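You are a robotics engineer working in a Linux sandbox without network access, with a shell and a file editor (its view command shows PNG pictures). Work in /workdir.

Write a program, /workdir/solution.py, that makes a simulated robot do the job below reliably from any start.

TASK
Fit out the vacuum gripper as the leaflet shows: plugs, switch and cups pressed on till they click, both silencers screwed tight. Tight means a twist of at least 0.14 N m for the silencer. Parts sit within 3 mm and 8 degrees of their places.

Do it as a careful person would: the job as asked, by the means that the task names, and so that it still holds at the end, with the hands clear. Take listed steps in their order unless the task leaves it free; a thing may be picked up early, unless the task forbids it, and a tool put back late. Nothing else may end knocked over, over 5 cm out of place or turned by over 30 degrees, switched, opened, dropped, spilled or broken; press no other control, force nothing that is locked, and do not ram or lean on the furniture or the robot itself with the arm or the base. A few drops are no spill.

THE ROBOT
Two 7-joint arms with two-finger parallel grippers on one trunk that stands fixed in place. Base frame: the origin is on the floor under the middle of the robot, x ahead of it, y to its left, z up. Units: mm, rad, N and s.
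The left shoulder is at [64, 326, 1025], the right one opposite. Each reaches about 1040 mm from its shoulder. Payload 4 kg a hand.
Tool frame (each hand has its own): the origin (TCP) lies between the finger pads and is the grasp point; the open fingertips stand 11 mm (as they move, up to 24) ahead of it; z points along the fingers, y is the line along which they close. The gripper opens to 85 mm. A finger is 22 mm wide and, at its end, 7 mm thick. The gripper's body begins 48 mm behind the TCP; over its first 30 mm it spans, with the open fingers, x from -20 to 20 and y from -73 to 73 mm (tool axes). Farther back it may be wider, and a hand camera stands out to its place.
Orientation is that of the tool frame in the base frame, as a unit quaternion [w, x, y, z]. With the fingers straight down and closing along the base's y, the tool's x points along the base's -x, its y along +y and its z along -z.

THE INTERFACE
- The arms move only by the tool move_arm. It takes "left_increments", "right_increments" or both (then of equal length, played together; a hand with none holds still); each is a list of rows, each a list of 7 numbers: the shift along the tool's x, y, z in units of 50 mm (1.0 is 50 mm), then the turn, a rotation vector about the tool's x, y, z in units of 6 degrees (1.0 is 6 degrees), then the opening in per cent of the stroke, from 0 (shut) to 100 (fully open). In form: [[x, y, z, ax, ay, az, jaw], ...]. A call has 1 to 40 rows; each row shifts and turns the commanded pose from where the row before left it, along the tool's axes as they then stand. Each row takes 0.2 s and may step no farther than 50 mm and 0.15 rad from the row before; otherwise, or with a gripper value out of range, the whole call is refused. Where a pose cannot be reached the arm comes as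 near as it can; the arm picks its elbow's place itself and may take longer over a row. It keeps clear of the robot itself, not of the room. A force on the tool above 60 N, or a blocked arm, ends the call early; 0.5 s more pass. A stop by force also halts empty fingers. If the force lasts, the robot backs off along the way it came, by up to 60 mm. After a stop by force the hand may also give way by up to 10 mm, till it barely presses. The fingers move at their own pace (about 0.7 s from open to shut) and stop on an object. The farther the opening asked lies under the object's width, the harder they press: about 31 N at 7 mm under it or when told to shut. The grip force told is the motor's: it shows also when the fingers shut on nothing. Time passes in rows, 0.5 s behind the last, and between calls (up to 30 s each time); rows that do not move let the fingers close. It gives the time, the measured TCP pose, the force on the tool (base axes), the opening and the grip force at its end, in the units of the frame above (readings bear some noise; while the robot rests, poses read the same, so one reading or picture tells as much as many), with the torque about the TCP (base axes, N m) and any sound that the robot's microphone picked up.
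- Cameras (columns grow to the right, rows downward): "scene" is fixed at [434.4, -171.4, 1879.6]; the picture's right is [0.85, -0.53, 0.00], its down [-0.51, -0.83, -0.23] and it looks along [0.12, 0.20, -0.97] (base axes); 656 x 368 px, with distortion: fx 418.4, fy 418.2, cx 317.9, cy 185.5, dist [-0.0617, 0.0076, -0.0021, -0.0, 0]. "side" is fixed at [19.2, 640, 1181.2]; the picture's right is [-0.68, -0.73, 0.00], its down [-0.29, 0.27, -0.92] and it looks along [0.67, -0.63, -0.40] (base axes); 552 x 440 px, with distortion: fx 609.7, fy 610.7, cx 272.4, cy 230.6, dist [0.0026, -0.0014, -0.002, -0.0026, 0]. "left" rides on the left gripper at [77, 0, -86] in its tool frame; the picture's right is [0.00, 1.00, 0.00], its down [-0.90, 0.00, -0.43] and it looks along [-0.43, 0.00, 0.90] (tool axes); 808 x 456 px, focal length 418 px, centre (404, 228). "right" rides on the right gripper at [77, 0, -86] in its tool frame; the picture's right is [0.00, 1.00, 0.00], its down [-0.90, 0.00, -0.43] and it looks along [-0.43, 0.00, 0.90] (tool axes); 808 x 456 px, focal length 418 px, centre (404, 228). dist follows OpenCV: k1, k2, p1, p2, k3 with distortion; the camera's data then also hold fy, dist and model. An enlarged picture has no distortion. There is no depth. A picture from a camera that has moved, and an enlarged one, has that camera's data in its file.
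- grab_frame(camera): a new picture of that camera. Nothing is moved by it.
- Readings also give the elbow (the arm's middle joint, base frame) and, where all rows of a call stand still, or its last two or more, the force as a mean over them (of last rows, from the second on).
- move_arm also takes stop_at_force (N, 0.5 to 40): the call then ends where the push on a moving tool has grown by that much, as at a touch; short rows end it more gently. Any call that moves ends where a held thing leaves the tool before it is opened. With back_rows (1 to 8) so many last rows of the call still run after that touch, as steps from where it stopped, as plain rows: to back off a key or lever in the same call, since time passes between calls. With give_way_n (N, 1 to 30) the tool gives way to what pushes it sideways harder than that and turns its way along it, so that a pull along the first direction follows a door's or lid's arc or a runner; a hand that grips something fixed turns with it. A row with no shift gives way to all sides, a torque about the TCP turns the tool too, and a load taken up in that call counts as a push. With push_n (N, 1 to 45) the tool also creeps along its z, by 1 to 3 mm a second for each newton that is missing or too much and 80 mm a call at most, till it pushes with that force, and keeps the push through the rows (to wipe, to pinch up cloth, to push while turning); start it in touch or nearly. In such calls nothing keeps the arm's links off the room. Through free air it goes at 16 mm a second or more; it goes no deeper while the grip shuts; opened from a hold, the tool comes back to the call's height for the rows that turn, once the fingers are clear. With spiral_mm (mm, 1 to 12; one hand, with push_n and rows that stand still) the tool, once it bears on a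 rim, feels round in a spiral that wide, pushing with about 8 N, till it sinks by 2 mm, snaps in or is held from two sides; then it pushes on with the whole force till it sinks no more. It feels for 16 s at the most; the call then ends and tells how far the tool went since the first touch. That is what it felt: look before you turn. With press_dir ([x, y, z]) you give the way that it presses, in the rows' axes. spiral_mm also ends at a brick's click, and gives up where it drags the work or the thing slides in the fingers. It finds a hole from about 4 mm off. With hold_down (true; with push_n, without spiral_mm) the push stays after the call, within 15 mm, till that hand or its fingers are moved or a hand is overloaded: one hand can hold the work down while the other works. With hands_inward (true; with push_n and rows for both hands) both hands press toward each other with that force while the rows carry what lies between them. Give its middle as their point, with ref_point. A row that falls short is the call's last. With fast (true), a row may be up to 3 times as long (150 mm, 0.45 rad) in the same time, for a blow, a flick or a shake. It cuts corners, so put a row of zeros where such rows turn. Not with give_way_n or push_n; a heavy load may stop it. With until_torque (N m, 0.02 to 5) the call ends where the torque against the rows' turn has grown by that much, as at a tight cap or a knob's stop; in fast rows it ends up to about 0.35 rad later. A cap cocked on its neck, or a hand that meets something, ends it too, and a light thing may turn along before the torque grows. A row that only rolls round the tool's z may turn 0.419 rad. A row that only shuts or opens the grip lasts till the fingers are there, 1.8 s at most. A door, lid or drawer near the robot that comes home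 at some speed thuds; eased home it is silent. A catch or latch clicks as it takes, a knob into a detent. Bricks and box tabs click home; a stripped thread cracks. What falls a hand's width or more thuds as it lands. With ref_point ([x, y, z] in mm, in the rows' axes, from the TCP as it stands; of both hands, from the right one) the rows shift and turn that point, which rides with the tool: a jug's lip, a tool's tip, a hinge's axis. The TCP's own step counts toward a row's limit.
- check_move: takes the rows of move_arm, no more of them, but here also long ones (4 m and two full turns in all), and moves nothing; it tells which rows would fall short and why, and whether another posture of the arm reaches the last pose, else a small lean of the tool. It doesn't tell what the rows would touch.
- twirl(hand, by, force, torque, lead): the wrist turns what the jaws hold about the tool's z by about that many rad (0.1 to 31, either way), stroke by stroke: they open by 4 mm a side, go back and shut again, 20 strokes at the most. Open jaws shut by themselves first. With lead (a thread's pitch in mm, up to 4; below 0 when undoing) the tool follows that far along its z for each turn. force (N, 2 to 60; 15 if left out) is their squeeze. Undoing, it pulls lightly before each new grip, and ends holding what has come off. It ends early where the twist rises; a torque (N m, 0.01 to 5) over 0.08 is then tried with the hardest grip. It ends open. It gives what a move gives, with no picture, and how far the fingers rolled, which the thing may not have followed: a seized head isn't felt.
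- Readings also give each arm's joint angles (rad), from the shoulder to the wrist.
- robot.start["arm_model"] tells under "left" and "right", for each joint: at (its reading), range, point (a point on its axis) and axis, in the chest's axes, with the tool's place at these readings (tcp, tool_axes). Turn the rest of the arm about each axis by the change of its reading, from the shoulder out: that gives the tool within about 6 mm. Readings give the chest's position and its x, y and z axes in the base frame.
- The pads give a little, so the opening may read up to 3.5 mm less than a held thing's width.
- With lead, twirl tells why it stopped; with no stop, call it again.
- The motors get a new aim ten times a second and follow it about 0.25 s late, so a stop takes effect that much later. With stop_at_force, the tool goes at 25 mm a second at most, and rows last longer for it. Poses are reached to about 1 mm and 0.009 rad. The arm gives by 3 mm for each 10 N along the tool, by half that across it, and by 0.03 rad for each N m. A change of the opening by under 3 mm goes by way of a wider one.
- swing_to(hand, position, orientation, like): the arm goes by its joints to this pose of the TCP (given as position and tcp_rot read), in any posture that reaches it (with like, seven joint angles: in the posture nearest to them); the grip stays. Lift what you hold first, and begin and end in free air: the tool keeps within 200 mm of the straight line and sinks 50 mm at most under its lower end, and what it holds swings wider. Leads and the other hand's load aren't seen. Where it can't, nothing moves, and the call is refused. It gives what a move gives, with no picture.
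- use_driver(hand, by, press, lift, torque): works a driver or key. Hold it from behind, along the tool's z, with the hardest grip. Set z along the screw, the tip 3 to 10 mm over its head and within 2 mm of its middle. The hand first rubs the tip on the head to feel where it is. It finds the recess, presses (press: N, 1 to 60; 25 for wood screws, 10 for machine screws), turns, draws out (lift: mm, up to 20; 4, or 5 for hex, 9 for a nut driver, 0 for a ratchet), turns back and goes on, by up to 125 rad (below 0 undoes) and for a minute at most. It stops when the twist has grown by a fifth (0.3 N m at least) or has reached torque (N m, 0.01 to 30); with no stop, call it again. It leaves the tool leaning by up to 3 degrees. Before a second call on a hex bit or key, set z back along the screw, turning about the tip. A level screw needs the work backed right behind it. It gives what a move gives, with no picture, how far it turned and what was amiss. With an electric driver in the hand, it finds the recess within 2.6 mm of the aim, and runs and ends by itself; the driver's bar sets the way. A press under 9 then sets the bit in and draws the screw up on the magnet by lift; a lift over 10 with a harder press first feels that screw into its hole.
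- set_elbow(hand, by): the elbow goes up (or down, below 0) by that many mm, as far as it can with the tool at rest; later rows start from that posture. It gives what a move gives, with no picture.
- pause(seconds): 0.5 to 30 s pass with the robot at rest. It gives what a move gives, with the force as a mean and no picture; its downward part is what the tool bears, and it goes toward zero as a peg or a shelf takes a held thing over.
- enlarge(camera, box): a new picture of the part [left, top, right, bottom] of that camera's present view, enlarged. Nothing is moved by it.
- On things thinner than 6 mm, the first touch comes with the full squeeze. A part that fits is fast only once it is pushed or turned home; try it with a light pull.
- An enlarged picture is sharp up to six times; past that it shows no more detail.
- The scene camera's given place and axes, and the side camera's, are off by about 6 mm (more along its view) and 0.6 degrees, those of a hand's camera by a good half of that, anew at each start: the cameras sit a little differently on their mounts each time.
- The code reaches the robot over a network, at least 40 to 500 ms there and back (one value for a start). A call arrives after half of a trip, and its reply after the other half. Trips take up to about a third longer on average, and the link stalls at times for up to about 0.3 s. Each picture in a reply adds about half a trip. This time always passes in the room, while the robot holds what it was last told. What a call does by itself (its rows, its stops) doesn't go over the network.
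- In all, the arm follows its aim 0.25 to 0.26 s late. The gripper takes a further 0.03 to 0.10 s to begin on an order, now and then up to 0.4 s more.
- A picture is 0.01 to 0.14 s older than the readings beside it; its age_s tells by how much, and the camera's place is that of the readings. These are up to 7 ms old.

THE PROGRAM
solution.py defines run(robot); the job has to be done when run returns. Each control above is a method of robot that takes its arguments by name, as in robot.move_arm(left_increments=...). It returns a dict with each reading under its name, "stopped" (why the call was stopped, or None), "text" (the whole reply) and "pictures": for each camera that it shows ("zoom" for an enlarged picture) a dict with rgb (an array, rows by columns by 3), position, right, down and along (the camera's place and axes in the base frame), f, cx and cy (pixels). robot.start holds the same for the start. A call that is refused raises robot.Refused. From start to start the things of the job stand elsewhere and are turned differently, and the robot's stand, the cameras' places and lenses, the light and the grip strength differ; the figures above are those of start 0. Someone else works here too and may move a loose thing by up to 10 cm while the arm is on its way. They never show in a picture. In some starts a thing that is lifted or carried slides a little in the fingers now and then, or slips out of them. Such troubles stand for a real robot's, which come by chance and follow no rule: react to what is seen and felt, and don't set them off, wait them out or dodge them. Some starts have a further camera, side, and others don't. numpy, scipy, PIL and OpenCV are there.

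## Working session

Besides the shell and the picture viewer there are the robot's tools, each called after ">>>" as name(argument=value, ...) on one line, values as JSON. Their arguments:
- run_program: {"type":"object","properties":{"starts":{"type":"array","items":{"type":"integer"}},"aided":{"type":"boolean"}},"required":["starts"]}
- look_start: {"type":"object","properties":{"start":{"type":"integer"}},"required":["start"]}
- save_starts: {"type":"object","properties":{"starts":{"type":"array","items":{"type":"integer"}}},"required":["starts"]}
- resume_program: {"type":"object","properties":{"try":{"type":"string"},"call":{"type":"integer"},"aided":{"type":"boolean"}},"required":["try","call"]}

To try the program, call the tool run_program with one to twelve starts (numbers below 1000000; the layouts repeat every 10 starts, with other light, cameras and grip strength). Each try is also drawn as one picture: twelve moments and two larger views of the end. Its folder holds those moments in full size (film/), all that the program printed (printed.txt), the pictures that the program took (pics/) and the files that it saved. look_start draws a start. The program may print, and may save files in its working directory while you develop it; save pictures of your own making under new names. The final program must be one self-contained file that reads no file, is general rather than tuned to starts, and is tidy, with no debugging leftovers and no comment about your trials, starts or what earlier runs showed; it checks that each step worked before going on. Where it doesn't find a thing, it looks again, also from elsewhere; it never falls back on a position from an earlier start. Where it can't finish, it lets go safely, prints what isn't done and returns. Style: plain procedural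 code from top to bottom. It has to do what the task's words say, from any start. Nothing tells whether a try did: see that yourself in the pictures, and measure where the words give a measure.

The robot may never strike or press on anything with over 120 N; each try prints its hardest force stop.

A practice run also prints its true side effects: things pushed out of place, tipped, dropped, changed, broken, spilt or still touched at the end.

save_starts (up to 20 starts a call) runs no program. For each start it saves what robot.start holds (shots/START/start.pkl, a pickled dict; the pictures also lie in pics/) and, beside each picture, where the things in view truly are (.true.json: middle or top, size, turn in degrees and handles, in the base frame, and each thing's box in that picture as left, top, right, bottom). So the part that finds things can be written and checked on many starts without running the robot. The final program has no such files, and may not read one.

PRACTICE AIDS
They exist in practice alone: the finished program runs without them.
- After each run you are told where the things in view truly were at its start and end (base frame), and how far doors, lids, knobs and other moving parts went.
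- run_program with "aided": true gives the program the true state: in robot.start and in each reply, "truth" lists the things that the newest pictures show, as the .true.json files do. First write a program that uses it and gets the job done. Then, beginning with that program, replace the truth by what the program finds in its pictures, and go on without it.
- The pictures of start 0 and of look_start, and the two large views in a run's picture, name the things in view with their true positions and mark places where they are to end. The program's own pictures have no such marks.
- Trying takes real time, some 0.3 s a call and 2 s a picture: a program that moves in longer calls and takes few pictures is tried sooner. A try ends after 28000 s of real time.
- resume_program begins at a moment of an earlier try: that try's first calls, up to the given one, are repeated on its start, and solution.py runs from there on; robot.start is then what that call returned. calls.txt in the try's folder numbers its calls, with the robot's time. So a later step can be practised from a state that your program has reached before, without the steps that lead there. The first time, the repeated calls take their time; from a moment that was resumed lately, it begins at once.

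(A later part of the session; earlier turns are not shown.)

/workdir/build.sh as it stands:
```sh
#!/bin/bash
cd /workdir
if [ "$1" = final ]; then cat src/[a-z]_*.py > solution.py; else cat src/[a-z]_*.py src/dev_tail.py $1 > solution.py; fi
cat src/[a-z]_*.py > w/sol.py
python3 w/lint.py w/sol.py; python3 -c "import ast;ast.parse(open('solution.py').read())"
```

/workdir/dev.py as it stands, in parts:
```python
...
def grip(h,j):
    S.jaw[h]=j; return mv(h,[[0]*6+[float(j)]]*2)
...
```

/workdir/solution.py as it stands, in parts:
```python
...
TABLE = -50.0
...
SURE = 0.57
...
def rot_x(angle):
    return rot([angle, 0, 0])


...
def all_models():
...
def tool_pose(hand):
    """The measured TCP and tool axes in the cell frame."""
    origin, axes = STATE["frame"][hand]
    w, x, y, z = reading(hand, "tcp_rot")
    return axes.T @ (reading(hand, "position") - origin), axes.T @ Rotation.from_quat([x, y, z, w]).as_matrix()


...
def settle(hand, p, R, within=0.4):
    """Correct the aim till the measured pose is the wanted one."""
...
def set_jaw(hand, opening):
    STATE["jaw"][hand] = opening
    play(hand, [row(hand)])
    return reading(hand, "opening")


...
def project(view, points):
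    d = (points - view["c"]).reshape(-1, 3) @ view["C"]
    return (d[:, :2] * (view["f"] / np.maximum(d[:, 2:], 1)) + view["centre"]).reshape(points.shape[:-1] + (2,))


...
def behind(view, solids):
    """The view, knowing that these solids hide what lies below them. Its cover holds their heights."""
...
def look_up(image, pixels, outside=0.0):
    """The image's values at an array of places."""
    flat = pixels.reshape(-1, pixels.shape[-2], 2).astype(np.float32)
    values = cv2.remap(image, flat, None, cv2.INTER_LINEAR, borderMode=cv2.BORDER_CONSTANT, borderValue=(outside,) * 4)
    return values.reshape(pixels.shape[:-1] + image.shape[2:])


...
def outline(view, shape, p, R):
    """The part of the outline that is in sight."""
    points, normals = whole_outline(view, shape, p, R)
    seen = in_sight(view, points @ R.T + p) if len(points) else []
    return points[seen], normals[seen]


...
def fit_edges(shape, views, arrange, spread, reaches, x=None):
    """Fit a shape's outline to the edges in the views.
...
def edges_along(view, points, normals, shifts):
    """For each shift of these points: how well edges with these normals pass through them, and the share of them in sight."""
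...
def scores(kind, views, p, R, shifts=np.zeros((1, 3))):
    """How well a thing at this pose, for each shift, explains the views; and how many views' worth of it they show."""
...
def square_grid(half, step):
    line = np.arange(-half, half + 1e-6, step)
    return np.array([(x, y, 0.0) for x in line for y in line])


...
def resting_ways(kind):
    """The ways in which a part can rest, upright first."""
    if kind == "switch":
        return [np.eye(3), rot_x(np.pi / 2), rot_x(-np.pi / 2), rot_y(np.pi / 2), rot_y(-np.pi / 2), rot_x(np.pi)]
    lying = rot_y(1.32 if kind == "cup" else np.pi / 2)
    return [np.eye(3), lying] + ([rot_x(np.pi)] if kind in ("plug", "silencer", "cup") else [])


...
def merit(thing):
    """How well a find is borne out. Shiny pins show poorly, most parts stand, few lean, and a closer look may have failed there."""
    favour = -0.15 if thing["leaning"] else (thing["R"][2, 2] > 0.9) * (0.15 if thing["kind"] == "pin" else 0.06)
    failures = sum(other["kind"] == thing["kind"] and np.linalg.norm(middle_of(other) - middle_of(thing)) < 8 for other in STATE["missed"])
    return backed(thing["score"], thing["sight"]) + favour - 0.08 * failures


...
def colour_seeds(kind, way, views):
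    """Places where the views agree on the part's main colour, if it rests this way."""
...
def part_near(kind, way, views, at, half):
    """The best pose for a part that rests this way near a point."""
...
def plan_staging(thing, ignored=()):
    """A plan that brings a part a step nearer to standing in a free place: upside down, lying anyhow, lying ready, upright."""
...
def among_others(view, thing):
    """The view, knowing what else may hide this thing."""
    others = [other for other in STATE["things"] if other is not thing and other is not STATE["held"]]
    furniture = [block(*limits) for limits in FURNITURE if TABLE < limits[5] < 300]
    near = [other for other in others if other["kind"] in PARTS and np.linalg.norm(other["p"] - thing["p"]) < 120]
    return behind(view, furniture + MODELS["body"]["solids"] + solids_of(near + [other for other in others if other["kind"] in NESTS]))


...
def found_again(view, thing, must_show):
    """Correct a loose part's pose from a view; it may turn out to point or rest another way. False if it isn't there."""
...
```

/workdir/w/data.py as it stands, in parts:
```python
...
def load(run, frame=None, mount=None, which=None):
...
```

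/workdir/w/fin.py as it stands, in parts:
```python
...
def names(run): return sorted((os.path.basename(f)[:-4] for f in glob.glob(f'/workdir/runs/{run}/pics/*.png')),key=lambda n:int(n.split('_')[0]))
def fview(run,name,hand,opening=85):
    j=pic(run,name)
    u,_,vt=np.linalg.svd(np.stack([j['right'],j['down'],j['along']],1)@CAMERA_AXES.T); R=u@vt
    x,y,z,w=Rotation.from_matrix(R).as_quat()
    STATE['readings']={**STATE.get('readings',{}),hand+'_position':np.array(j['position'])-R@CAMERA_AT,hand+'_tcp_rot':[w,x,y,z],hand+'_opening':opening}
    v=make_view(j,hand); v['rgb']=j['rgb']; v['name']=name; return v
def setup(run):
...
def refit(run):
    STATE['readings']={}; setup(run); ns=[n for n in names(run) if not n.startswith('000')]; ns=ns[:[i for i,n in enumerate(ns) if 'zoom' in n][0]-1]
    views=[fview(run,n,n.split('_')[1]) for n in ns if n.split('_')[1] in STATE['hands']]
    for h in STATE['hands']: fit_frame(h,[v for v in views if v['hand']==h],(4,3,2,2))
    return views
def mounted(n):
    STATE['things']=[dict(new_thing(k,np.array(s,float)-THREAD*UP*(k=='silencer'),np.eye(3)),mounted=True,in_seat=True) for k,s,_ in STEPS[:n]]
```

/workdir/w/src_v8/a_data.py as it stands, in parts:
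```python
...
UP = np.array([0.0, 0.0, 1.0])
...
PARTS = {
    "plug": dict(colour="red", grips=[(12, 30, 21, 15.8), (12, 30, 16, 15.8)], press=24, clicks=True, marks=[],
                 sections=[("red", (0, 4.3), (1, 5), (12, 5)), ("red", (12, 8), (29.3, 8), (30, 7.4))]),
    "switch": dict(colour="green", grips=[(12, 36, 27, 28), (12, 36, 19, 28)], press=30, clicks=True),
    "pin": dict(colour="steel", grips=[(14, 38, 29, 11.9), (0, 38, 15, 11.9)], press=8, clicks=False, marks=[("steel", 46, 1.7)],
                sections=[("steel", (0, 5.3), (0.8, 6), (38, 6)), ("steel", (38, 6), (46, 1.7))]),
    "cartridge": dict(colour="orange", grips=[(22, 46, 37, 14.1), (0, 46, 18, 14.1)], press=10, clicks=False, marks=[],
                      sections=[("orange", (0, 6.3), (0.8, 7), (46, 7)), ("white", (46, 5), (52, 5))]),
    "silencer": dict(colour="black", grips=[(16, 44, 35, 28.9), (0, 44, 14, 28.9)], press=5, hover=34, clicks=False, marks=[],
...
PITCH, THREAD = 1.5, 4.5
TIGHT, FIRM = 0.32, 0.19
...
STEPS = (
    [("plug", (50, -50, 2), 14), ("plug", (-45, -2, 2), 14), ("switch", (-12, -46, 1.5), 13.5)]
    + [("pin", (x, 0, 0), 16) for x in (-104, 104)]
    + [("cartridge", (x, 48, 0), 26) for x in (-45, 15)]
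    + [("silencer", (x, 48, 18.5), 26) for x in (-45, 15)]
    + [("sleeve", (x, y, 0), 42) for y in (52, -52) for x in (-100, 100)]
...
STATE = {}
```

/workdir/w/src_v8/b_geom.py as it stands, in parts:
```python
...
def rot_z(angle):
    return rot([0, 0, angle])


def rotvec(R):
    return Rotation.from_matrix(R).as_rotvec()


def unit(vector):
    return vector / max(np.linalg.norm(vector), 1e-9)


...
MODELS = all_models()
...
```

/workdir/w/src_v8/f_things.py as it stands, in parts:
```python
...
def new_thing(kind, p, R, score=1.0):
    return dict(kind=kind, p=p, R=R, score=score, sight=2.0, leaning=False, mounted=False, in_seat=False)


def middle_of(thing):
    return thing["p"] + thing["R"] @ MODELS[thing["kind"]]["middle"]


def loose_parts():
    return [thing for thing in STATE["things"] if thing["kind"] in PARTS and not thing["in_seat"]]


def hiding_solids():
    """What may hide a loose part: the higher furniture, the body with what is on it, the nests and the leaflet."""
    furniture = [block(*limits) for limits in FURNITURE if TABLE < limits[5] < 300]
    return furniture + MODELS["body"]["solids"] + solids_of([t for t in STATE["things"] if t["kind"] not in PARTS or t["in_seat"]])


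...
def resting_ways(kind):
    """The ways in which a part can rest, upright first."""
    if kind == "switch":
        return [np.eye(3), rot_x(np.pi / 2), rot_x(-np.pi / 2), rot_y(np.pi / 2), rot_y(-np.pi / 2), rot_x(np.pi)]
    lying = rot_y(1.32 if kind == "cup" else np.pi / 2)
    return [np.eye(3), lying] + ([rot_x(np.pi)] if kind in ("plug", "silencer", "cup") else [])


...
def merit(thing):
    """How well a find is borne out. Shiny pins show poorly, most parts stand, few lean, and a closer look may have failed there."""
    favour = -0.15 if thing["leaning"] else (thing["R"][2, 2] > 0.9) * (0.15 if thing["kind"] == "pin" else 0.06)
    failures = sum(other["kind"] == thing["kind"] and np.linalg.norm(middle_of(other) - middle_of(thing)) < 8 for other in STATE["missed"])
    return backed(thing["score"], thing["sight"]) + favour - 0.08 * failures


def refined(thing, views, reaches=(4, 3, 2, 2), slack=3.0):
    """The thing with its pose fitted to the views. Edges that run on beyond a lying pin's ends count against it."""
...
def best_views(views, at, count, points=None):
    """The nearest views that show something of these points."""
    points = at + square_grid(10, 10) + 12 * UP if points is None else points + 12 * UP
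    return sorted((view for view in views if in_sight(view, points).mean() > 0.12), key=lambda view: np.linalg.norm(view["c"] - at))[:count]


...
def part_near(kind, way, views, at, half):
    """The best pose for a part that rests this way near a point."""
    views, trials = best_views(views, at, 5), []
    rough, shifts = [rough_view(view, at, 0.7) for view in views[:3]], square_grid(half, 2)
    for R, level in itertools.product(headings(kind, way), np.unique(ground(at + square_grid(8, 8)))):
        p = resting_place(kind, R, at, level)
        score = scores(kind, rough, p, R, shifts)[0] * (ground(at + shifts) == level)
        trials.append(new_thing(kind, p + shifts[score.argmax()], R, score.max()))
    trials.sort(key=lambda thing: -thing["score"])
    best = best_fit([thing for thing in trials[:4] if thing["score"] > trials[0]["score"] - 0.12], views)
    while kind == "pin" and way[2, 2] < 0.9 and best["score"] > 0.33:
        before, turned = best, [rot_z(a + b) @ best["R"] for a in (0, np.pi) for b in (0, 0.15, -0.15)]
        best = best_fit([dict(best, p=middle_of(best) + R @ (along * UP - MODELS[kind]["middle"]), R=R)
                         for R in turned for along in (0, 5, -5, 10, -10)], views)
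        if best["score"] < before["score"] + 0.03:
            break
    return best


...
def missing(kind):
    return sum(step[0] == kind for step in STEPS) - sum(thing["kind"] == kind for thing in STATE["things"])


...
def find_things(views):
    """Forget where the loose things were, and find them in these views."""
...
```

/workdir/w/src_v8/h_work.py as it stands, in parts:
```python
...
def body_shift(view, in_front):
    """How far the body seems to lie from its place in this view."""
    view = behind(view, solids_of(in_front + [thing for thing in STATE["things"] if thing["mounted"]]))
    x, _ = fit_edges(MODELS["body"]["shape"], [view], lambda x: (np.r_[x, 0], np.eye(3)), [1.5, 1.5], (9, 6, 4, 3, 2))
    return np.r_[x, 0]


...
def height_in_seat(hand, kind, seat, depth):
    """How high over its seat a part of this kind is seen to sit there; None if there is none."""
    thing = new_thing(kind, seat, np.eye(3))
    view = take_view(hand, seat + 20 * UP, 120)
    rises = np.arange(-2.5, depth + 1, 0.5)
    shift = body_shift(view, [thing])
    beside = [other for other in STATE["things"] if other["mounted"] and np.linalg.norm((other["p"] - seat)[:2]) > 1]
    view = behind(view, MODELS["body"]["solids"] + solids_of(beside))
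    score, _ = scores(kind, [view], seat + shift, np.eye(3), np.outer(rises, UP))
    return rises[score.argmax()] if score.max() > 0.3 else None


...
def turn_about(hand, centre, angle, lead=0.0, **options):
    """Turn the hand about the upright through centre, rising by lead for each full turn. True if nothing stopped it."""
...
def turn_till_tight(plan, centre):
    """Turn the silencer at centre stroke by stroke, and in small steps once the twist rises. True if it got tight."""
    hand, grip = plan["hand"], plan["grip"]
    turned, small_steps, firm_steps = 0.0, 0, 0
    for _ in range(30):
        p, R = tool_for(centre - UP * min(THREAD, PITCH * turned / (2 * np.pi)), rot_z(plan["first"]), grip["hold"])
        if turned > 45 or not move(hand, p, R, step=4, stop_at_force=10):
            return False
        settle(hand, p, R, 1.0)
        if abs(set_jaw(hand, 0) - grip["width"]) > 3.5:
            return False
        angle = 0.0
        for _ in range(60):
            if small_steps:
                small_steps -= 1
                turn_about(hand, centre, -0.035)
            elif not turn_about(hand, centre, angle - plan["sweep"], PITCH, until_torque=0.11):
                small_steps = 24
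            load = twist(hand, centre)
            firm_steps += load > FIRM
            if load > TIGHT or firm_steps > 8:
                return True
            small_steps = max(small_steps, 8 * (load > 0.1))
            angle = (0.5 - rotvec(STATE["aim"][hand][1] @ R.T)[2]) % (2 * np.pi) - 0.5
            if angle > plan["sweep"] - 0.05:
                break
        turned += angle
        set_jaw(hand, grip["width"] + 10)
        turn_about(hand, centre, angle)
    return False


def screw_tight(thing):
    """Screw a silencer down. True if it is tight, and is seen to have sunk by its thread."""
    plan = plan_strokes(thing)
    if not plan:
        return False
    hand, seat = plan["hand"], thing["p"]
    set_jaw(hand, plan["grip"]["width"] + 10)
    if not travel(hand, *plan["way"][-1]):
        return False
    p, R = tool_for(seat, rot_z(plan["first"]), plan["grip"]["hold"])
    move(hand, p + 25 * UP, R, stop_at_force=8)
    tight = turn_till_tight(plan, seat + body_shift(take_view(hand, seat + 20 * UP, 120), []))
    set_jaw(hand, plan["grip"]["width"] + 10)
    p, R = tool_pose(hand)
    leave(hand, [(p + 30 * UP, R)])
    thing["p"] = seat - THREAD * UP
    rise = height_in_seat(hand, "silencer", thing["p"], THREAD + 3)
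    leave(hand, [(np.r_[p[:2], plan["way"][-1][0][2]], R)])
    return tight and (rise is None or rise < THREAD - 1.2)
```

View /workdir/w/o.png

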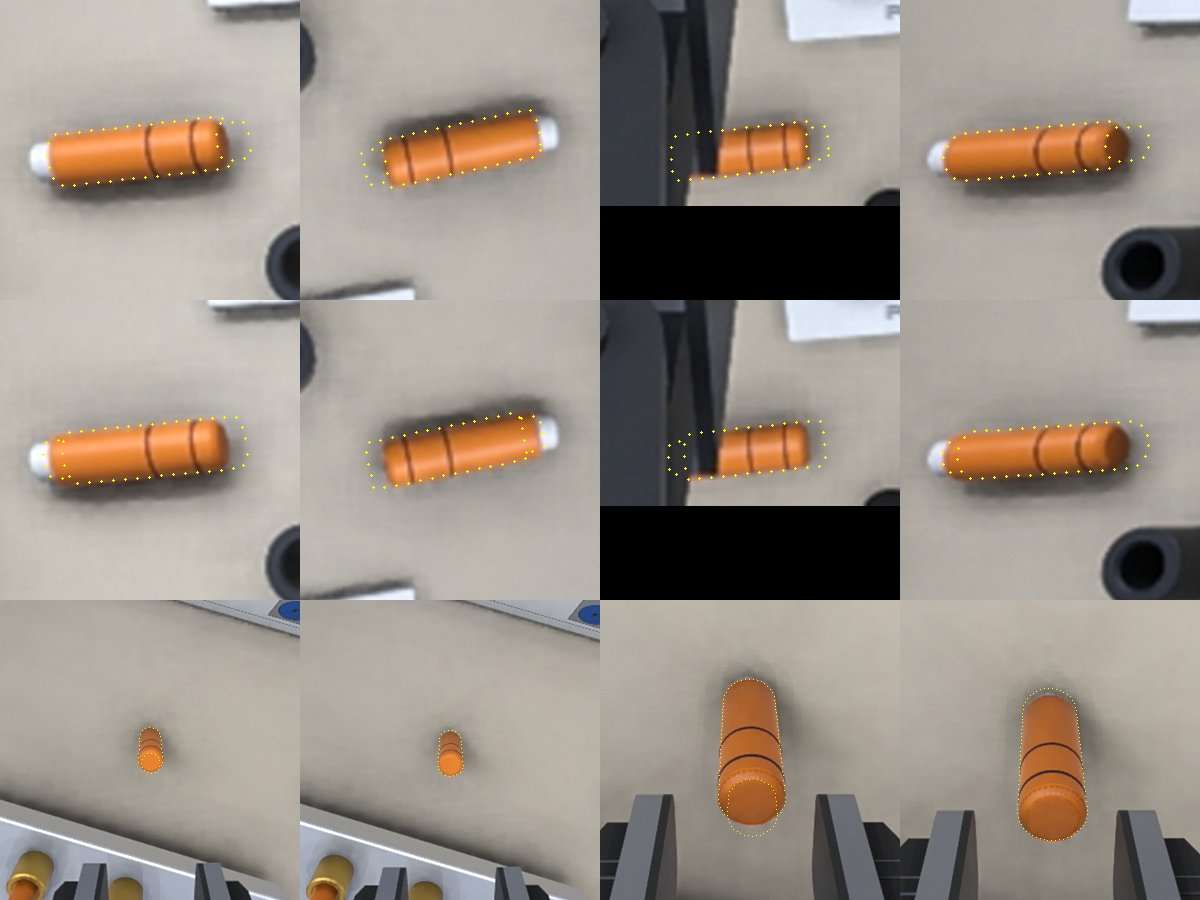

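```bash
cd /workdir; sed -n 60,183p src/b_geom.py | grep -n -A28 "def turned_model\|def part_model\|def lathe_model" | head -60; grep -n "sections" src/*.py; python3 - <<'E'
def sub(f,old,new):
    s=open(f).read(); assert s.count(old)==1,(f,old); open(f,'w').write(s.replace(old,new))
sub('src/a_data.py','''sections=[("orange", (0, 6.3), (0.8, 7), (46, 7)), ("white", (46, 5), (52, 5))]),''',
'''sections=[("orange", (0, 6.3), (0.8, 7), (8, 7)), ("orange", (8, 7), (20, 7)), ("orange", (20, 7), (46, 7)),
                                ("white", (46, 5), (52, 5))]),''')
sub('src/f_things.py','''if kind in ("plug", "silencer", "cup") else [])''','''if kind not in ("pin", "sleeve") else [])''')
sub('src/f_things.py','''    while kind == "pin" and way[2, 2] < 0.9 and best["score"] > 0.33:''','''    while kind in ("pin", "cartridge", "silencer") and abs(way[2, 2]) < 0.9 and best["score"] > 0.33:''')
sub('src/f_things.py','''"""The best pose for a part that rests this way near a point."""''','''"""The best pose for a part that rests this way near a point. A lying one with like ends is tried both ways round."""''')
sub('src/h_work.py','''    x, _ = fit_edges(MODELS["body"]["shape"], [view], lambda x: (np.r_[x, 0], np.eye(3)), [1.5, 1.5], (9, 6, 4, 3, 2))
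''','''    shape, shifts = MODELS["body"]["shape"], square_grid(3, 0.25)
    points, normals = outline(view, shape, np.zeros(3), np.eye(3))
    if len(points) < 12:
        return np.zeros(3)
    score = np.mean([edges_along(view, points[k::3], normals[k::3], shifts)[0] for k in range(3)], 0) - 0.01 * (shifts ** 2).sum(1)
    x, _ = fit_edges(shape, [view], lambda x: (np.r_[x, 0], np.eye(3)), [1.5, 1.5], (3, 2), shifts[score.argmax(), :2])
''')
sub('src/h_work.py','''    """How high over its seat a part of this kind is seen to sit there; None if there is none."""
''','''    """How high over its seat a part of this kind is seen to sit there; None if there is none.

    From above, a little height looks like a little shift, so it only counts where it explains the view clearly better.
    """
''')
sub('src/h_work.py','''    rises = np.arange(-2.5, depth + 1, 0.5)
    shift = body_shift(view, [thing])
''','''    offsets = (square_grid(1.5, 0.5)[:, None] + np.outer(np.arange(-2.5, depth + 1, 0.5), UP)).reshape(-1, 3)
    shift = body_shift(view, [thing])
''')
sub('src/h_work.py','''    score, _ = scores(kind, [view], seat + shift, np.eye(3), np.outer(rises, UP))
    return rises[score.argmax()] if score.max() > 0.3 else None
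''','''    score = scores(kind, [view], seat + shift, np.eye(3), offsets)[0] - 0.05 * (offsets[:, :2] ** 2).sum(1)
    return offsets[(score - 0.02 * np.minimum(np.abs(offsets[:, 2]), 4)).argmax(), 2] if score.max() > 0.3 else None
''')
sub('src/h_work.py','''and in small steps once the twist rises. True if it got tight."""''','''and in small steps once the twist rises. Gives the turns till it got tight, or None."""''')
sub('src/h_work.py','''stop_at_force=10):
            return False
        settle(hand, p, R, 1.0)
        if abs(set_jaw(hand, 0) - grip["width"]) > 3.5:
            return False
''','''stop_at_force=10):
            break
        settle(hand, p, R, 1.0)
        if abs(set_jaw(hand, 0) - grip["width"]) > 3.5:
            break
''')
sub('src/h_work.py','''            if load > TIGHT or firm_steps > 8:
                return True
            small_steps = max(small_steps, 8 * (load > 0.1))
            angle = (0.5 - rotvec(STATE["aim"][hand][1] @ R.T)[2]) % (2 * np.pi) - 0.5
''','''            angle = (0.5 - rotvec(STATE["aim"][hand][1] @ R.T)[2]) % (2 * np.pi) - 0.5
            if load > TIGHT or firm_steps > 8:
                return (turned + angle) / (2 * np.pi)
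            small_steps = max(small_steps, 8 * (load > 0.1))
''')
sub('src/h_work.py','''        turn_about(hand, centre, angle)
    return False
''','''        turn_about(hand, centre, angle)
    return None
''')
sub('src/h_work.py','''True if it is tight, and is seen to have sunk by its thread."""''','''True if it is tight, and has either taken the turns of its thread or is seen to have sunk by it."""''')
sub('src/h_work.py','''    tight = turn_till_tight(''','''    turns = turn_till_tight(''')
sub('src/h_work.py','''    return tight and (rise is None or rise < THREAD - 1.2)''','''    return turns is not None and (turns * PITCH > THREAD - 1 or rise is not None and rise < THREAD - 1.2)''')
E
./build.sh final; cp w/solution_v7.py solution.py
cd w; cat > v19.py <<'E'
from fin import *
cv2.setNumThreads(1)
D=pickle.load(open('seatA.pkl','rb')); LAT=square_grid(3,0.5); run=None; rows=[]
for d in D:
    if d['run']!=run: run=d['run']; refit(run)
    kind,seat,mouth=STEPS[d['i']]; seat=np.array(seat,float)+d['dz']*UP; h=d['h']
    v=fview(run,d['n'],h,PARTS[kind]['grips'][0][3]+12); mounted(d['i']); sol.take_view=lambda *a:v
    sh=body_shift(v,[new_thing(kind,seat,np.eye(3))]); b=LAT[d['sc'][:,8].argmax()]
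    r=[height_in_seat(h,kind,seat-k*UP,max(mouth-seat[2],k+2)) for k in (0,7)]; r=[-9 if a is None else a for a in r]
    rows.append((np.linalg.norm(d['sh']-b),np.linalg.norm(sh-b),*r))
    if not -3<r[0]<2.6 or r[1]<4 or rows[-1][1]>1.5: print(run,d['n'],kind,d['sh'][:2],sh[:2],b[:2],np.array(r))
r=np.array(rows); print(r.mean(0)); print(np.percentile(r,[0,1,10,50,90,99,100],axis=0))
E
(OMP_NUM_THREADS=1 python3 v19.py > a.txt 2>&1 &) ; cat > v20.py <<'E'
from fin import *
run='030_start225'; setup(run); h='right'
STATE['things']=pickle.load(open('t225.pkl','rb'))
t=[t for t in loose_parts() if t['kind']=='cartridge' and t['R'][2,2]<0.5][0]
ns=[n for n in names(run) if n.endswith('right') and 234<=int(n[:3])<=258]
views=[behind(fview(run,n,h),hiding_solids()) for n in ns]; views=best_views(views,middle_of(t),5)
R=rot_z(np.pi)@t['R']; r=refined(dict(t,p=middle_of(t)+R@(6*UP-MODELS['cartridge']['middle']),R=R),views)
for v in views[:2]:
    a=r['R'][:,2]; n=v['c']-middle_of(r); n=unit(n-a*(n@a)); s=np.arange(0,26,.5)
    b=look_up(v['soft'],project(v,(r['p']+np.outer(s,a)+7*n)[None]))[0,:,0]; print(s[8:28][b[8:28].argmin()],s[28:][b[28:].argmin()])
E
python3 v20.py; python3 v17.py; python3 v16.py | tail -3; sleep 20; cat a.txt
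```

```text
44:def turned_model(sections, marks):
45-    shape, solids = [], []
46-    for colour, *profile in sections:
47-        low, high = profile[0][0], profile[-1][0]
48-        shape.append(piece(lathe(profile), colour, (0, 0, (low + high) / 2)))
49-        solids.append(column(0, 0, max(r for _, r in profile), low, high))
50-    for colour, z, r in marks:
51-        shape.append(piece(lathe([(z, r)]), colour, (0, 0, high + 1 if z else -1)))
52-    return dict(shape=shape, solids=solids)
53-
54-
55-def switch_model():
56-    """A box with rounded edges, a thick and a thin stem below, and a display with lettering on top."""
57-    rounding = np.array([1.5 * unit(np.array(d, float)) for d in itertools.product((-1, 0, 1), repeat=3)])
58-    box = (corners(-19.5, 19.5, -12.5, 12.5, 13.5, 34.5)[:, None] + rounding).reshape(-1, 3)
59-    shape = [piece(box, "green", (0, 0, 18)), piece(corners(-15, 15, -8.5, 8.5, 36, 36), "black", (0, 0, 54)),
60-             piece(corners(-4.3, 12.2, -3.3, 3.3, 36, 36), "letters", (0, 0, 54.1)),
61-             piece(lathe([(0, 4.3), (0.7, 5), (12, 5)], -11), "brass", (-0.1, 0, 6)),
62-             piece(lathe([(0, 2), (0.7, 2.6), (12, 2.6)], 11), "steel", (0.1, 0, 6))]
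63-    return dict(shape=shape, solids=[block(-21, 21, -14, 14, 12, 36), column(-11, 0, 5, 0, 12), column(11, 0, 2.6, 0, 12)])
64-
65-
66-def all_models():
67-    models = {name: nest_model(collars) for name, collars in NESTS.items()}
68-    models.update(body=body_model(), leaflet=leaflet_model())
69-    for kind, part in PARTS.items():
70-        models[kind] = switch_model() if kind == "switch" else turned_model(part["sections"], part["marks"])
71-    for model in models.values():
72-        model["points"] = np.vstack([part["points"] for part in model["shape"]])
src/a_data.py:38:# sections (a colour and pairs of height and radius) and marks (colour, height and radius of a round spot on one of its ends).
src/a_data.py:41:                 sections=[("red", (0, 4.3), (1, 5), (12, 5)), ("red", (12, 8), (29.3, 8), (30, 7.4))]),
src/a_data.py:44:                sections=[("steel", (0, 5.3), (0.8, 6), (38, 6)), ("steel", (38, 6), (46, 1.7))]),
src/a_data.py:46:                      sections=[("orange", (0, 6.3), (0.8, 7), (46, 7)), ("white", (46, 5), (52, 5))]),
src/a_data.py:48:                     sections=[("black", (0, 15), (12, 15)), ("white", (12, 14.2), (37.5, 14.2)),
src/a_data.py:52:                   sections=[("black", (0, 10), (0.6, 10.5), (29.4, 10.5), (30, 10))]),
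src/a_data.py:54:                sections=[("brass", (0, 10.8), (16, 10.8)), ("blue", (16, 12.5), (20.5, 16.6), (25.5, 12.5)),
src/b_geom.py:103:def turned_model(sections, marks):
src/b_geom.py:105:    for colour, *profile in sections:
src/b_geom.py:129:        models[kind] = switch_model() if kind == "switch" else turned_model(part["sections"], part["marks"])
longest line 151
7.0 19.0
7.5 19.0
0 0 [-292.95 -173.07  -43.  ] 0.349
0 3 [-292.87 -173.05  -42.95] 0.348
0 -3 [-295.54 -173.3   -43.05] 0.225
0 6 [-286.86 -172.45  -42.9 ] 0.262
0 -6 [-299.47 -173.67  -43.1 ] 0.263
3.141592653589793 0 [-293.24 -173.16  -43.  ] 0.245
3.141592653589793 3 [-297.54 -173.52  -42.95] 0.476
3.141592653589793 -3 [-290.61 -172.96  -43.05] 0.21
3.141592653589793 6 [-298.5  -173.62  -42.9 ] 0.515
3.141592653589793 -6 [-287.03 -172.65  -43.1 ] 0.173
394_right 1.0 [ -0.12 139.28 -24.  ] 0.43239012352642703 1.0
394_right -1.0 [ -0.34 139.66 -24.  ] 0.740878208330723 1.0
396_zoom 1.0 [ -0.5  139.71 -24.  ] 0.40150971252175194 1.0
396_zoom -1.0 [ -0.54 139.73 -24.  ] 0.7129899101495771 1.0
cartridge [-360.63 -182.    -24.  ] [0. 0. 1.] 0.5797907657519296 2.0
pin [-154.7  169.2  -44. ] [ 0.5  -0.86  0.  ] 0.5896460190392412 2.0
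cartridge [-298.62 -173.54  -43.2 ] [-0.99 -0.11 -0.03] 0.49604780225367495 4.0
```

```bash
cd /workdir; sed -i 's/(0.8, 7), (8, 7)), ("orange", (8, 7), (20, 7)), ("orange", (20, 7), (46, 7))/(0.8, 7), (7, 7)), ("orange", (7, 7), (19, 7)), ("orange", (19, 7), (46, 7))/' src/a_data.py; ./build.sh final; cp w/solution_v7.py solution.py; cd w; python3 v17.py; cat a.txt; cat > v21.py <<'E'
from fin import *
cv2.setNumThreads(1)
new=MODELS['cartridge']; secs=PARTS['cartridge']['sections']
PARTS['cartridge']['sections']=[("orange", (0, 6.3), (0.8, 7), (46, 7)), ("white", (46, 5), (52, 5))]; old=all_models()['cartridge']
for run in sys.argv[1:]:
    views=refit(run) if '225' not in run else (setup(run),[fview(run,n,'right') for n in names(run)[9:21]])[1]
    STATE['things']=[]; views=[behind(v,hiding_solids()) for v in views]; line=run
    for m in (old,new):
        MODELS['cartridge']=m
        tr=sorted((part_near('cartridge',np.eye(3),views,s,8) for s in colour_seeds('cartridge',np.eye(3),views)),key=lambda t:-merit(t))
        line+=' | '+' '.join(f"{merit(t):.2f}({t['p'][0]:.0f},{t['p'][1]:.0f})" for t in tr[:3])
    line+=' | upside '+' '.join(f"{merit(part_near('cartridge',rot_x(np.pi),views,middle_of(t),4)):.2f}" for t in tr[:2])
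    ns=names(run); cl=[]
    for a,b in zip(ns,ns[1:]):
        if 'zoom' in b and a.split('_')[1] in STATE['hands']:
            h=a.split('_')[1]; v=fview(run,b,h,26)
            for t in tr[:2]:
                if np.linalg.norm((tool_pose(h)[0]-t['p'])[:2])<25:
                    u=dict(t); cl.append([round(refined(part_near('cartridge',w,[v],middle_of(t),6),[v],(6,4,3,2))['score'],2) for w in resting_ways('cartridge')]+[found_again(v,u,True),u['R'][2,2].round()])
    print(line,np.array(cl).ravel(),flush=True)
E
(OMP_NUM_THREADS=1 python3 v21.py 030_start22{0,1,2,3,4,5,6,7,8,9} > b.txt 2>&1 &); OMP_NUM_THREADS=1 python3 v21.py 030_start213 027_start21{0,1,2,4,5,6,8,9}; sleep 5; cat b.txt; cat a.txt
```

```text
longest line 151
0 0 [-298.15 -173.65  -43.2 ] 0.527
0 3 [-299.2  -173.74  -43.28] 0.513
0 -3 [-298.12 -173.63  -43.13] 0.526
0 6 [-302.92 -174.03  -43.35] 0.255
0 -6 [-293.4  -173.23  -43.05] 0.27
3.141592653589793 0 [-299.18 -173.69  -43.2 ] 0.273
3.141592653589793 3 [-294.53 -173.18  -43.28] 0.282
3.141592653589793 -3 [-299.22 -173.72  -43.13] 0.278
3.141592653589793 6 [-293.33 -173.18  -43.35] 0.328
3.141592653589793 -6 [-302.67 -174.13  -43.05] 0.152
394_right 1.0 [ -0.09 139.11 -24.  ] 0.44041598302767515 1.0
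394_right -1.0 [ -0.08 138.67 -24.  ] 0.7230848642618881 1.0
396_zoom 1.0 [ -0.48 139.58 -24.  ] 0.4115023785361297 1.0
396_zoom -1.0 [ -0.8  140.29 -24.  ] 0.7590026244805469 1.0
030_start213 | 0.81(-183,-118) 0.80(-106,-182) | 0.76(-183,-118) 0.73(-106,-182) | upside 0.40 0.37 [ 0.84  0.08  0.4   1.    1.    0.83  0.14  0.38  1.    1.   -0.01  0.03  0.    0.    1.  ]
027_start210 | 0.81(-109,-139) 0.71(-303,-132) | 0.71(-109,-139) 0.67(-303,-132) 0.08(-290,-134) | upside 0.28 0.30 [0.86 0.06 0.33 1.   1.   0.83 0.05 0.4  1.   1.  ]
027_start211 | 0.82(-57,115) 0.79(-255,80) | 0.77(-57,115) 0.69(-255,80) | upside 0.33 0.35 [0.85 0.17 0.38 1.   1.   0.78 0.17 0.29 1.   1.  ]
027_start212 | 0.81(-379,-104) 0.40(-230,39) 0.17(-397,-106) | 0.71(-379,-104) 0.38(-230,39) 0.15(-397,-107) | upside 0.34 0.30 [0.71 0.13 0.36 1.   1.   0.75 0.06 0.31 1.   1.  ]
027_start214 | 0.81(-102,-189) 0.81(-21,-136) 0.24(-118,-197) | 0.72(-21,-136) 0.66(-102,-189) | upside 0.32 0.37 [0.77 0.22 0.34 1.   1.   0.83 0.17 0.39 1.   1.  ]
027_start215 | 0.80(-361,-182) 0.22(-281,-172) 0.14(-411,-4) | 0.68(-362,-182) 0.22(-281,-172) 0.20(-295,-173) | upside 0.36 0.16 [0.78 0.19 0.27 1.   1.   0.11 0.23 0.02 0.   1.  ]
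027_start216 | 0.82(-342,108) 0.75(3,-183) 0.06(-372,113) | 0.66(-341,108) 0.65(3,-183) | upside 0.43 0.24 [0.82 0.17 0.22 1.   1.   0.79 0.22 0.38 1.   1.  ]
027_start218 | 0.81(-84,-141) 0.45(-231,-78) | 0.72(-84,-141) 0.38(-231,-78) 0.09(-139,311) | upside 0.34 0.35 [0.79 0.2  0.35 1.   1.   0.65 0.17 0.35 1.   1.  ]
027_start219 | 0.82(-376,50) 0.81(-254,66) | 0.78(-376,50) 0.72(-254,66) | upside 0.36 0.31 [0.75 0.16 0.27 1.   1.   0.41 0.09 0.37 1.   1.  ]
030_start220 | 0.79(-109,-139) 0.72(-303,-132) | 0.66(-109,-139) 0.60(-303,-132) | upside 0.37 0.27 [0.7  0.05 0.2  1.   1.   0.69 0.05 0.31 1.   1.  ]
030_start221 | 0.82(-57,115) 0.80(-255,81) 0.10(-295,269) | 0.74(-57,115) 0.71(-255,80) 0.10(-288,254) | upside 0.33 0.33 [0.87 0.25 0.38 1.   1.   0.4  0.24 0.34 1.   1.  ]
030_start222 | 0.73(-379,-104) 0.33(-232,39) | 0.67(-379,-104) 0.31(-231,39) | upside 0.31 0.23 [0.68 0.12 0.34 1.   1.   0.82 0.07 0.3  1.   1.  ]
030_start223 | 0.84(-183,-117) 0.82(-106,-182) | 0.72(-107,-182) 0.70(-183,-118) | upside 0.36 0.32 [0.86 0.07 0.2  1.   1.   0.84 0.11 0.33 1.   1.  ]
030_start224 | 0.84(-21,-136) 0.80(-102,-188) | 0.72(-21,-136) 0.69(-102,-188) | upside 0.36 0.30 [0.83 0.23 0.36 1.   1.   0.75 0.23 0.42 1.   1.  ]
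030_start225 | 0.83(-361,-182) 0.19(-394,-193) 0.17(-282,-168) | 0.63(-361,-182) 0.24(-281,-172) | upside 0.33 0.18 [ 0.75  0.26  0.34  1.    1.    0.04  0.19  0.04  1.   -0.  ]
030_start226 | 0.80(-341,108) 0.70(3,-183) 0.16(-390,125) | 0.73(-341,108) 0.70(3,-183) | upside 0.38 0.23 [0.73 0.22 0.34 1.   1.   0.4  0.23 0.33 1.   1.  ]
030_start227 | 0.81(28,-155) 0.79(-144,-32) | 0.77(28,-155) 0.73(-144,-32) | upside 0.39 0.25 [0.84 0.22 0.29 1.   1.   0.86 0.25 0.43 1.   1.  ]
030_start228 | 0.76(-84,-142) 0.52(-231,-78) | 0.69(-84,-142) 0.45(-231,-78) 0.12(-107,311) | upside 0.27 0.32 [0.71 0.22 0.3  1.   1.   0.68 0.07 0.39 1.   1.  ]
030_start229 | 0.84(-376,49) 0.78(-254,65) | 0.68(-254,66) 0.68(-376,49) 0.09(-45,40) | upside 0.37 0.35 [0.8  0.11 0.29 1.   1.   0.71 0.05 0.27 1.   1.  ]
030_start220 107_zoom plug [-0.09 -0.24] [-0.09 -0.24] [0. 0.] [0. 0.]
030_start224 191_zoom switch [-0.47 -0.11] [-0.47 -0.11] [-0.5 -2.5] [1.5 8.5]
030_start224 538_zoom sleeve [ 1.13 -1.17] [ 1.19 -1.19] [0.5 0.5] [0.  5.5]
030_start229 285_zoom cartridge [0.17 0.02] [0.18 0.02] [0.  0.5] [-1.5  3. ]
027_start210 097_zoom plug [ 0.18 -0.07] [ 0.18 -0.07] [0. 0.] [-2.5  0. ]
027_start210 132_zoom plug [0.05 0.28] [0.05 0.27] [-1.5  0.5] [0.5 7.5]
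027_start210 360_zoom silencer [0.19 0.26] [0.18 0.26] [ 0.  -0.5] [3.  2.5]
027_start210 469_zoom silencer [ 1.7  -2.72] [ 1.57 -2.7 ] [ 2. -3.] [6.  9.5]
027_start210 541_zoom silencer [ 1.34 -2.86] [ 1.37 -2.86] [ 2. -3.] [ 5. 12.]
027_start210 585_zoom sleeve [ 0.38 -0.01] [ 0.37 -0.06] [0.5 0. ] [ 3.5 10. ]
027_start212 356_zoom silencer [ 0.15 -0.14] [ 0.14 -0.14] [-0.5 -0.5] [0. 0.]
027_start212 432_zoom silencer [ 0.11 -0.  ] [ 0.11 -0.01] [-0.5 -0.5] [1.5 1.5]
023_start200 196_zoom plug [-0.2  0.3] [-0.2  0.3] [0.  0.5] [0. 0.]
023_start200 646_zoom silencer [-0.55  1.53] [-1.3   1.61] [1.5 3. ] [-9 -9]
023_start200 725_zoom silencer [-0.78  1.67] [-1.25  1.4 ] [2. 3.] [-9 -9]
023_start201 171_zoom plug [ 0.19 -0.24] [ 0.19 -0.24] [-0.5 -2. ] [0.5 7.5]
023_start201 311_zoom cartridge [0.25 0.15] [0.26 0.2 ] [0.  0.5] [-0.5  3. ]
023_start204 242_zoom switch [-0.05  0.18] [-0.02  0.22] [ 0.  -1.5] [1.  8.5]
023_start204 609_zoom silencer [-0.09  0.13] [-0.11  0.14] [0. 0.] [0. 0.]
[0.52 0.47 0.16 7.24]
[[ 0.02  0.02 -9.   -9.  ]
 [ 0.05  0.04 -1.5   0.  ]
 [ 0.16  0.16 -0.5   6.5 ]
 [ 0.4   0.38  0.    7.5 ]
 [ 1.08  0.82  1.    8.5 ]
 [ 2.31  1.84  2.64 10.28]
 [ 3.08  3.63  6.   13.  ]]
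```

```bash
cd /workdir; python3 - <<'E'
def sub(f,old,new):
    s=open(f).read(); assert s.count(old)==1,(f,old); open(f,'w').write(s.replace(old,new))
sub('src/f_things.py','''    """How well a find is borne out. Shiny pins show poorly, most parts stand, few lean, and a closer look may have failed there."""
    favour = -0.15 if thing["leaning"] else (thing["R"][2, 2] > 0.9) * (0.15 if thing["kind"] == "pin" else 0.06)
''','''    """How well a find is borne out.

    Shiny pins and a cartridge's thin rings show poorly, most parts stand, few lean, and a closer look may have failed there.
    """
    favour = -0.15 if thing["leaning"] else (thing["R"][2, 2] > 0.9) * (0.15 if thing["kind"] == "pin" else 0.06)
    favour += 0.07 * (thing["kind"] == "cartridge")
''')
E
./build.sh final; cp w/solution_v7.py solution.py; cd w; cat > v22.py <<'E'
from fin import *
cv2.setNumThreads(1)
for run in sys.argv[1:]:
    views=refit(run) if '225' not in run else (setup(run),[fview(run,n,'right') for n in names(run)[9:21]])[1]
    STATE['things']=[]; t0=time.time(); find_things(views)
    print(run,round(time.time()-t0),'s missing',[k for k in PARTS if missing(k)],[(t['kind'],round(float(merit(t)),2),t['R'][:,2].round(1).tolist()) for t in loose_parts() if t['kind']=='cartridge' or merit(t)<SURE],flush=True)
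    ns=names(run)
    for a,b in zip(ns,ns[1:]):
        if 'zoom' in b and a.split('_')[1] in STATE['hands']:
            h=a.split('_')[1]; v0=fview(run,a,h,26); v=fview(run,b,h,26)
            for t in loose_parts():
                if t['kind']=='cartridge' and np.linalg.norm((tool_pose(h)[0]-t['p'])[:2])<25:
                    p=t['p'].copy(); print('   ',b,found_again(v0,t,False),found_again(v,t,True),t['p']-p,t['R'][:,2],scores('cartridge',[among_others(v,t)],t['p'],t['R'])[0])
    if '225' in run:
        t=[t for t in loose_parts() if t['kind']=='cartridge' and t['R'][2,2]<.5][0]; t.update(p=np.array([0,139.,TABLE]),R=np.eye(3)); STATE['busy']='right'
        print('upside',found_again(fview(run,'394_right','right',26),t,False),found_again(fview(run,'396_zoom','right',26),t,True),t['p'],t['R'][2,2])
        for _ in range(4):
            t0=time.time(); pl=plan_staging(t); print(pl and (pl['grip']['family'],pl['goal'][0],pl['goal'][1][:,2]),round(time.time()-t0,1))
            if not pl: break
            t.update(p=pl['goal'][0],R=pl['goal'][1])
            if t['R'][2,2]>.9: break
E
(OMP_NUM_THREADS=1 python3 v22.py 030_start22{1,2,6,8} > b.txt 2>&1 &); OMP_NUM_THREADS=1 timeout 200 python3 v22.py 030_start225 027_start215 027_start219; sleep 8; cat b.txt
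```

```text
longest line 151
030_start225 24 s missing [] [('cartridge', 0.7, [0.0, 0.0, 1.0]), ('cartridge', 0.66, [-1.0, -0.1, -0.0])]
    350_zoom True True [-1.2   1.07 -0.  ] [ 0. -0.  1.] [0.72]
    376_zoom True True [ 2.21 -0.2  -0.13] [-0.99 -0.11 -0.02] [0.67]
upside True True [ -0.48 139.57   2.  ] -0.999999999899237
((0, 135), array([240., 114., -43.]), array([0., 1., 0.])) 7.4
((0, 90), array([-180.04,  146.  ,  -43.  ]), array([ 0., -1.,  0.])) 2.9
((0, 52), array([240., 140., -50.]), array([0., 0., 1.])) 0.3
027_start215 32 s missing [] [('cartridge', 0.75, [0.0, 0.0, 1.0]), ('cartridge', 0.66, [-1.0, -0.1, -0.0])]
    464_zoom True True [ 1.01 -0.22 -0.  ] [0. 0. 1.] [0.77]
    489_zoom True True [ 0.33 -0.1  -1.19] [-0.99 -0.11  0.01] [0.71]
027_start219 24 s missing [] [('cartridge', 0.85, [0.0, 0.0, 1.0]), ('cartridge', 0.79, [0.0, -0.0, 1.0]), ('pin', 0.55, [0.0, 0.0, 1.0]), ('pin', 0.55, [1.0, 0.1, -0.0])]
    234_zoom True True [-0.22  0.29 -0.  ] [0. 0. 1.] [0.75]
    266_zoom True True [-0.06  0.53 -0.  ] [-0.  0.  1.] [0.78]
030_start221 28 s missing [] [('cartridge', 0.81, [0.0, 0.0, 1.0]), ('cartridge', 0.78, [0.0, 0.0, 1.0]), ('pin', 0.44, [1.0, 0.1, -0.1])]
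    255_zoom True True [ 0.17 -0.23 -0.  ] [-0.  0.  1.] [0.87]
    282_zoom True True [ 0.65 -0.42 -0.  ] [-0.  0.  1.] [0.78]
030_start222 13 s missing [] [('cartridge', 0.74, [-0.0, 0.0, 1.0]), ('cartridge', 0.57, [0.0, 0.0, 1.0])]
    275_zoom True True [ 0.64 -0.66 -0.  ] [0. 0. 1.] [0.65]
    302_zoom True True [ 1.52  0.04 -0.  ] [-0.  0.  1.] [0.83]
030_start226 11 s missing [] [('cartridge', 0.8, [0.0, -0.0, 1.0]), ('cartridge', 0.77, [0.0, -0.0, 1.0])]
    282_zoom True True [ 0.32 -0.65 -0.  ] [0. 0. 1.] [0.72]
    311_zoom True True [ 0.71 -0.42 -0.  ] [-0.  0.  1.] [0.73]
030_start228 12 s missing [] [('cartridge', 0.76, [0.0, -0.0, 1.0]), ('cartridge', 0.68, [0.0, -0.0, 1.0])]
    244_zoom True True [-0.   -0.08 -0.  ] [-0.  0.  1.] [0.7]
    276_zoom True True [ 0.18 -0.22 -0.  ] [0. 0. 1.] [0.6]
```

```bash
cd /workdir; ./build.sh final; cp solution.py w/solution_v9.py; rm -rf w/src_v9; cp -r src w/src_v9; diff w/solution_v8.py solution.py
```

```text
longest line 151
46c46,47
<                       sections=[("orange", (0, 6.3), (0.8, 7), (46, 7)), ("white", (46, 5), (52, 5))]),
---
>                       sections=[("orange", (0, 6.3), (0.8, 7), (7, 7)), ("orange", (7, 7), (19, 7)), ("orange", (19, 7), (46, 7)),
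>                                 ("white", (46, 5), (52, 5))]),
1023c1024
<     return [np.eye(3), lying] + ([rot_x(np.pi)] if kind in ("plug", "silencer", "cup") else [])
---
>     return [np.eye(3), lying] + ([rot_x(np.pi)] if kind not in ("pin", "sleeve") else [])
1043c1044,1047
<     """How well a find is borne out. Shiny pins show poorly, most parts stand, few lean, and a closer look may have failed there."""
---
>     """How well a find is borne out.
> 
>     Shiny pins and a cartridge's thin rings show poorly, most parts stand, few lean, and a closer look may have failed there.
>     """
1044a1049
>     favour += 0.07 * (thing["kind"] == "cartridge")
1153c1158
<     """The best pose for a part that rests this way near a point."""
---
>     """The best pose for a part that rests this way near a point. A lying one with like ends is tried both ways round."""
1162c1167
<     while kind == "pin" and way[2, 2] < 0.9 and best["score"] > 0.33:
---
>     while kind in ("pin", "cartridge", "silencer") and abs(way[2, 2]) < 0.9 and best["score"] > 0.33:
1689c1694,1699
<     x, _ = fit_edges(MODELS["body"]["shape"], [view], lambda x: (np.r_[x, 0], np.eye(3)), [1.5, 1.5], (9, 6, 4, 3, 2))
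---
>     shape, shifts = MODELS["body"]["shape"], square_grid(3, 0.25)
>     points, normals = outline(view, shape, np.zeros(3), np.eye(3))
>     if len(points) < 12:
>         return np.zeros(3)
>     score = np.mean([edges_along(view, points[k::3], normals[k::3], shifts)[0] for k in range(3)], 0) - 0.01 * (shifts ** 2).sum(1)
>     x, _ = fit_edges(shape, [view], lambda x: (np.r_[x, 0], np.eye(3)), [1.5, 1.5], (3, 2), shifts[score.argmax(), :2])
1838c1848,1851
<     """How high over its seat a part of this kind is seen to sit there; None if there is none."""
---
>     """How high over its seat a part of this kind is seen to sit there; None if there is none.
> 
>     From above, a little height looks like a little shift, so it only counts where it explains the view clearly better.
>     """
1841c1854
<     rises = np.arange(-2.5, depth + 1, 0.5)
---
>     offsets = (square_grid(1.5, 0.5)[:, None] + np.outer(np.arange(-2.5, depth + 1, 0.5), UP)).reshape(-1, 3)
1845,1846c1858,1859
<     score, _ = scores(kind, [view], seat + shift, np.eye(3), np.outer(rises, UP))
<     return rises[score.argmax()] if score.max() > 0.3 else None
---
>     score = scores(kind, [view], seat + shift, np.eye(3), offsets)[0] - 0.05 * (offsets[:, :2] ** 2).sum(1)
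>     return offsets[(score - 0.02 * np.minimum(np.abs(offsets[:, 2]), 4)).argmax(), 2] if score.max() > 0.3 else None
1927c1940
<     """Turn the silencer at centre stroke by stroke, and in small steps once the twist rises. True if it got tight."""
---
>     """Turn the silencer at centre stroke by stroke, and in small steps once the twist rises. Gives the turns till it got tight, or None."""
1933c1946
<             return False
---
>             break
1936c1949
<             return False
---
>             break
1945a1959
>             angle = (0.5 - rotvec(STATE["aim"][hand][1] @ R.T)[2]) % (2 * np.pi) - 0.5
1947c1961
<                 return True
---
>                 return (turned + angle) / (2 * np.pi)
1949d1962
<             angle = (0.5 - rotvec(STATE["aim"][hand][1] @ R.T)[2]) % (2 * np.pi) - 0.5
1955c1968
<     return False
---
>     return None
1959c1972
<     """Screw a silencer down. True if it is tight, and is seen to have sunk by its thread."""
---
>     """Screw a silencer down. True if it is tight, and has either taken the turns of its thread or is seen to have sunk by it."""
1969c1982
<     tight = turn_till_tight(plan, seat + body_shift(take_view(hand, seat + 20 * UP, 120), []))
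---
>     turns = turn_till_tight(plan, seat + body_shift(take_view(hand, seat + 20 * UP, 120), []))
1976c1989
<     return tight and (rise is None or rise < THREAD - 1.2)
---
>     return turns is not None and (turns * PITCH > THREAD - 1 or rise is not None and rise < THREAD - 1.2)
```

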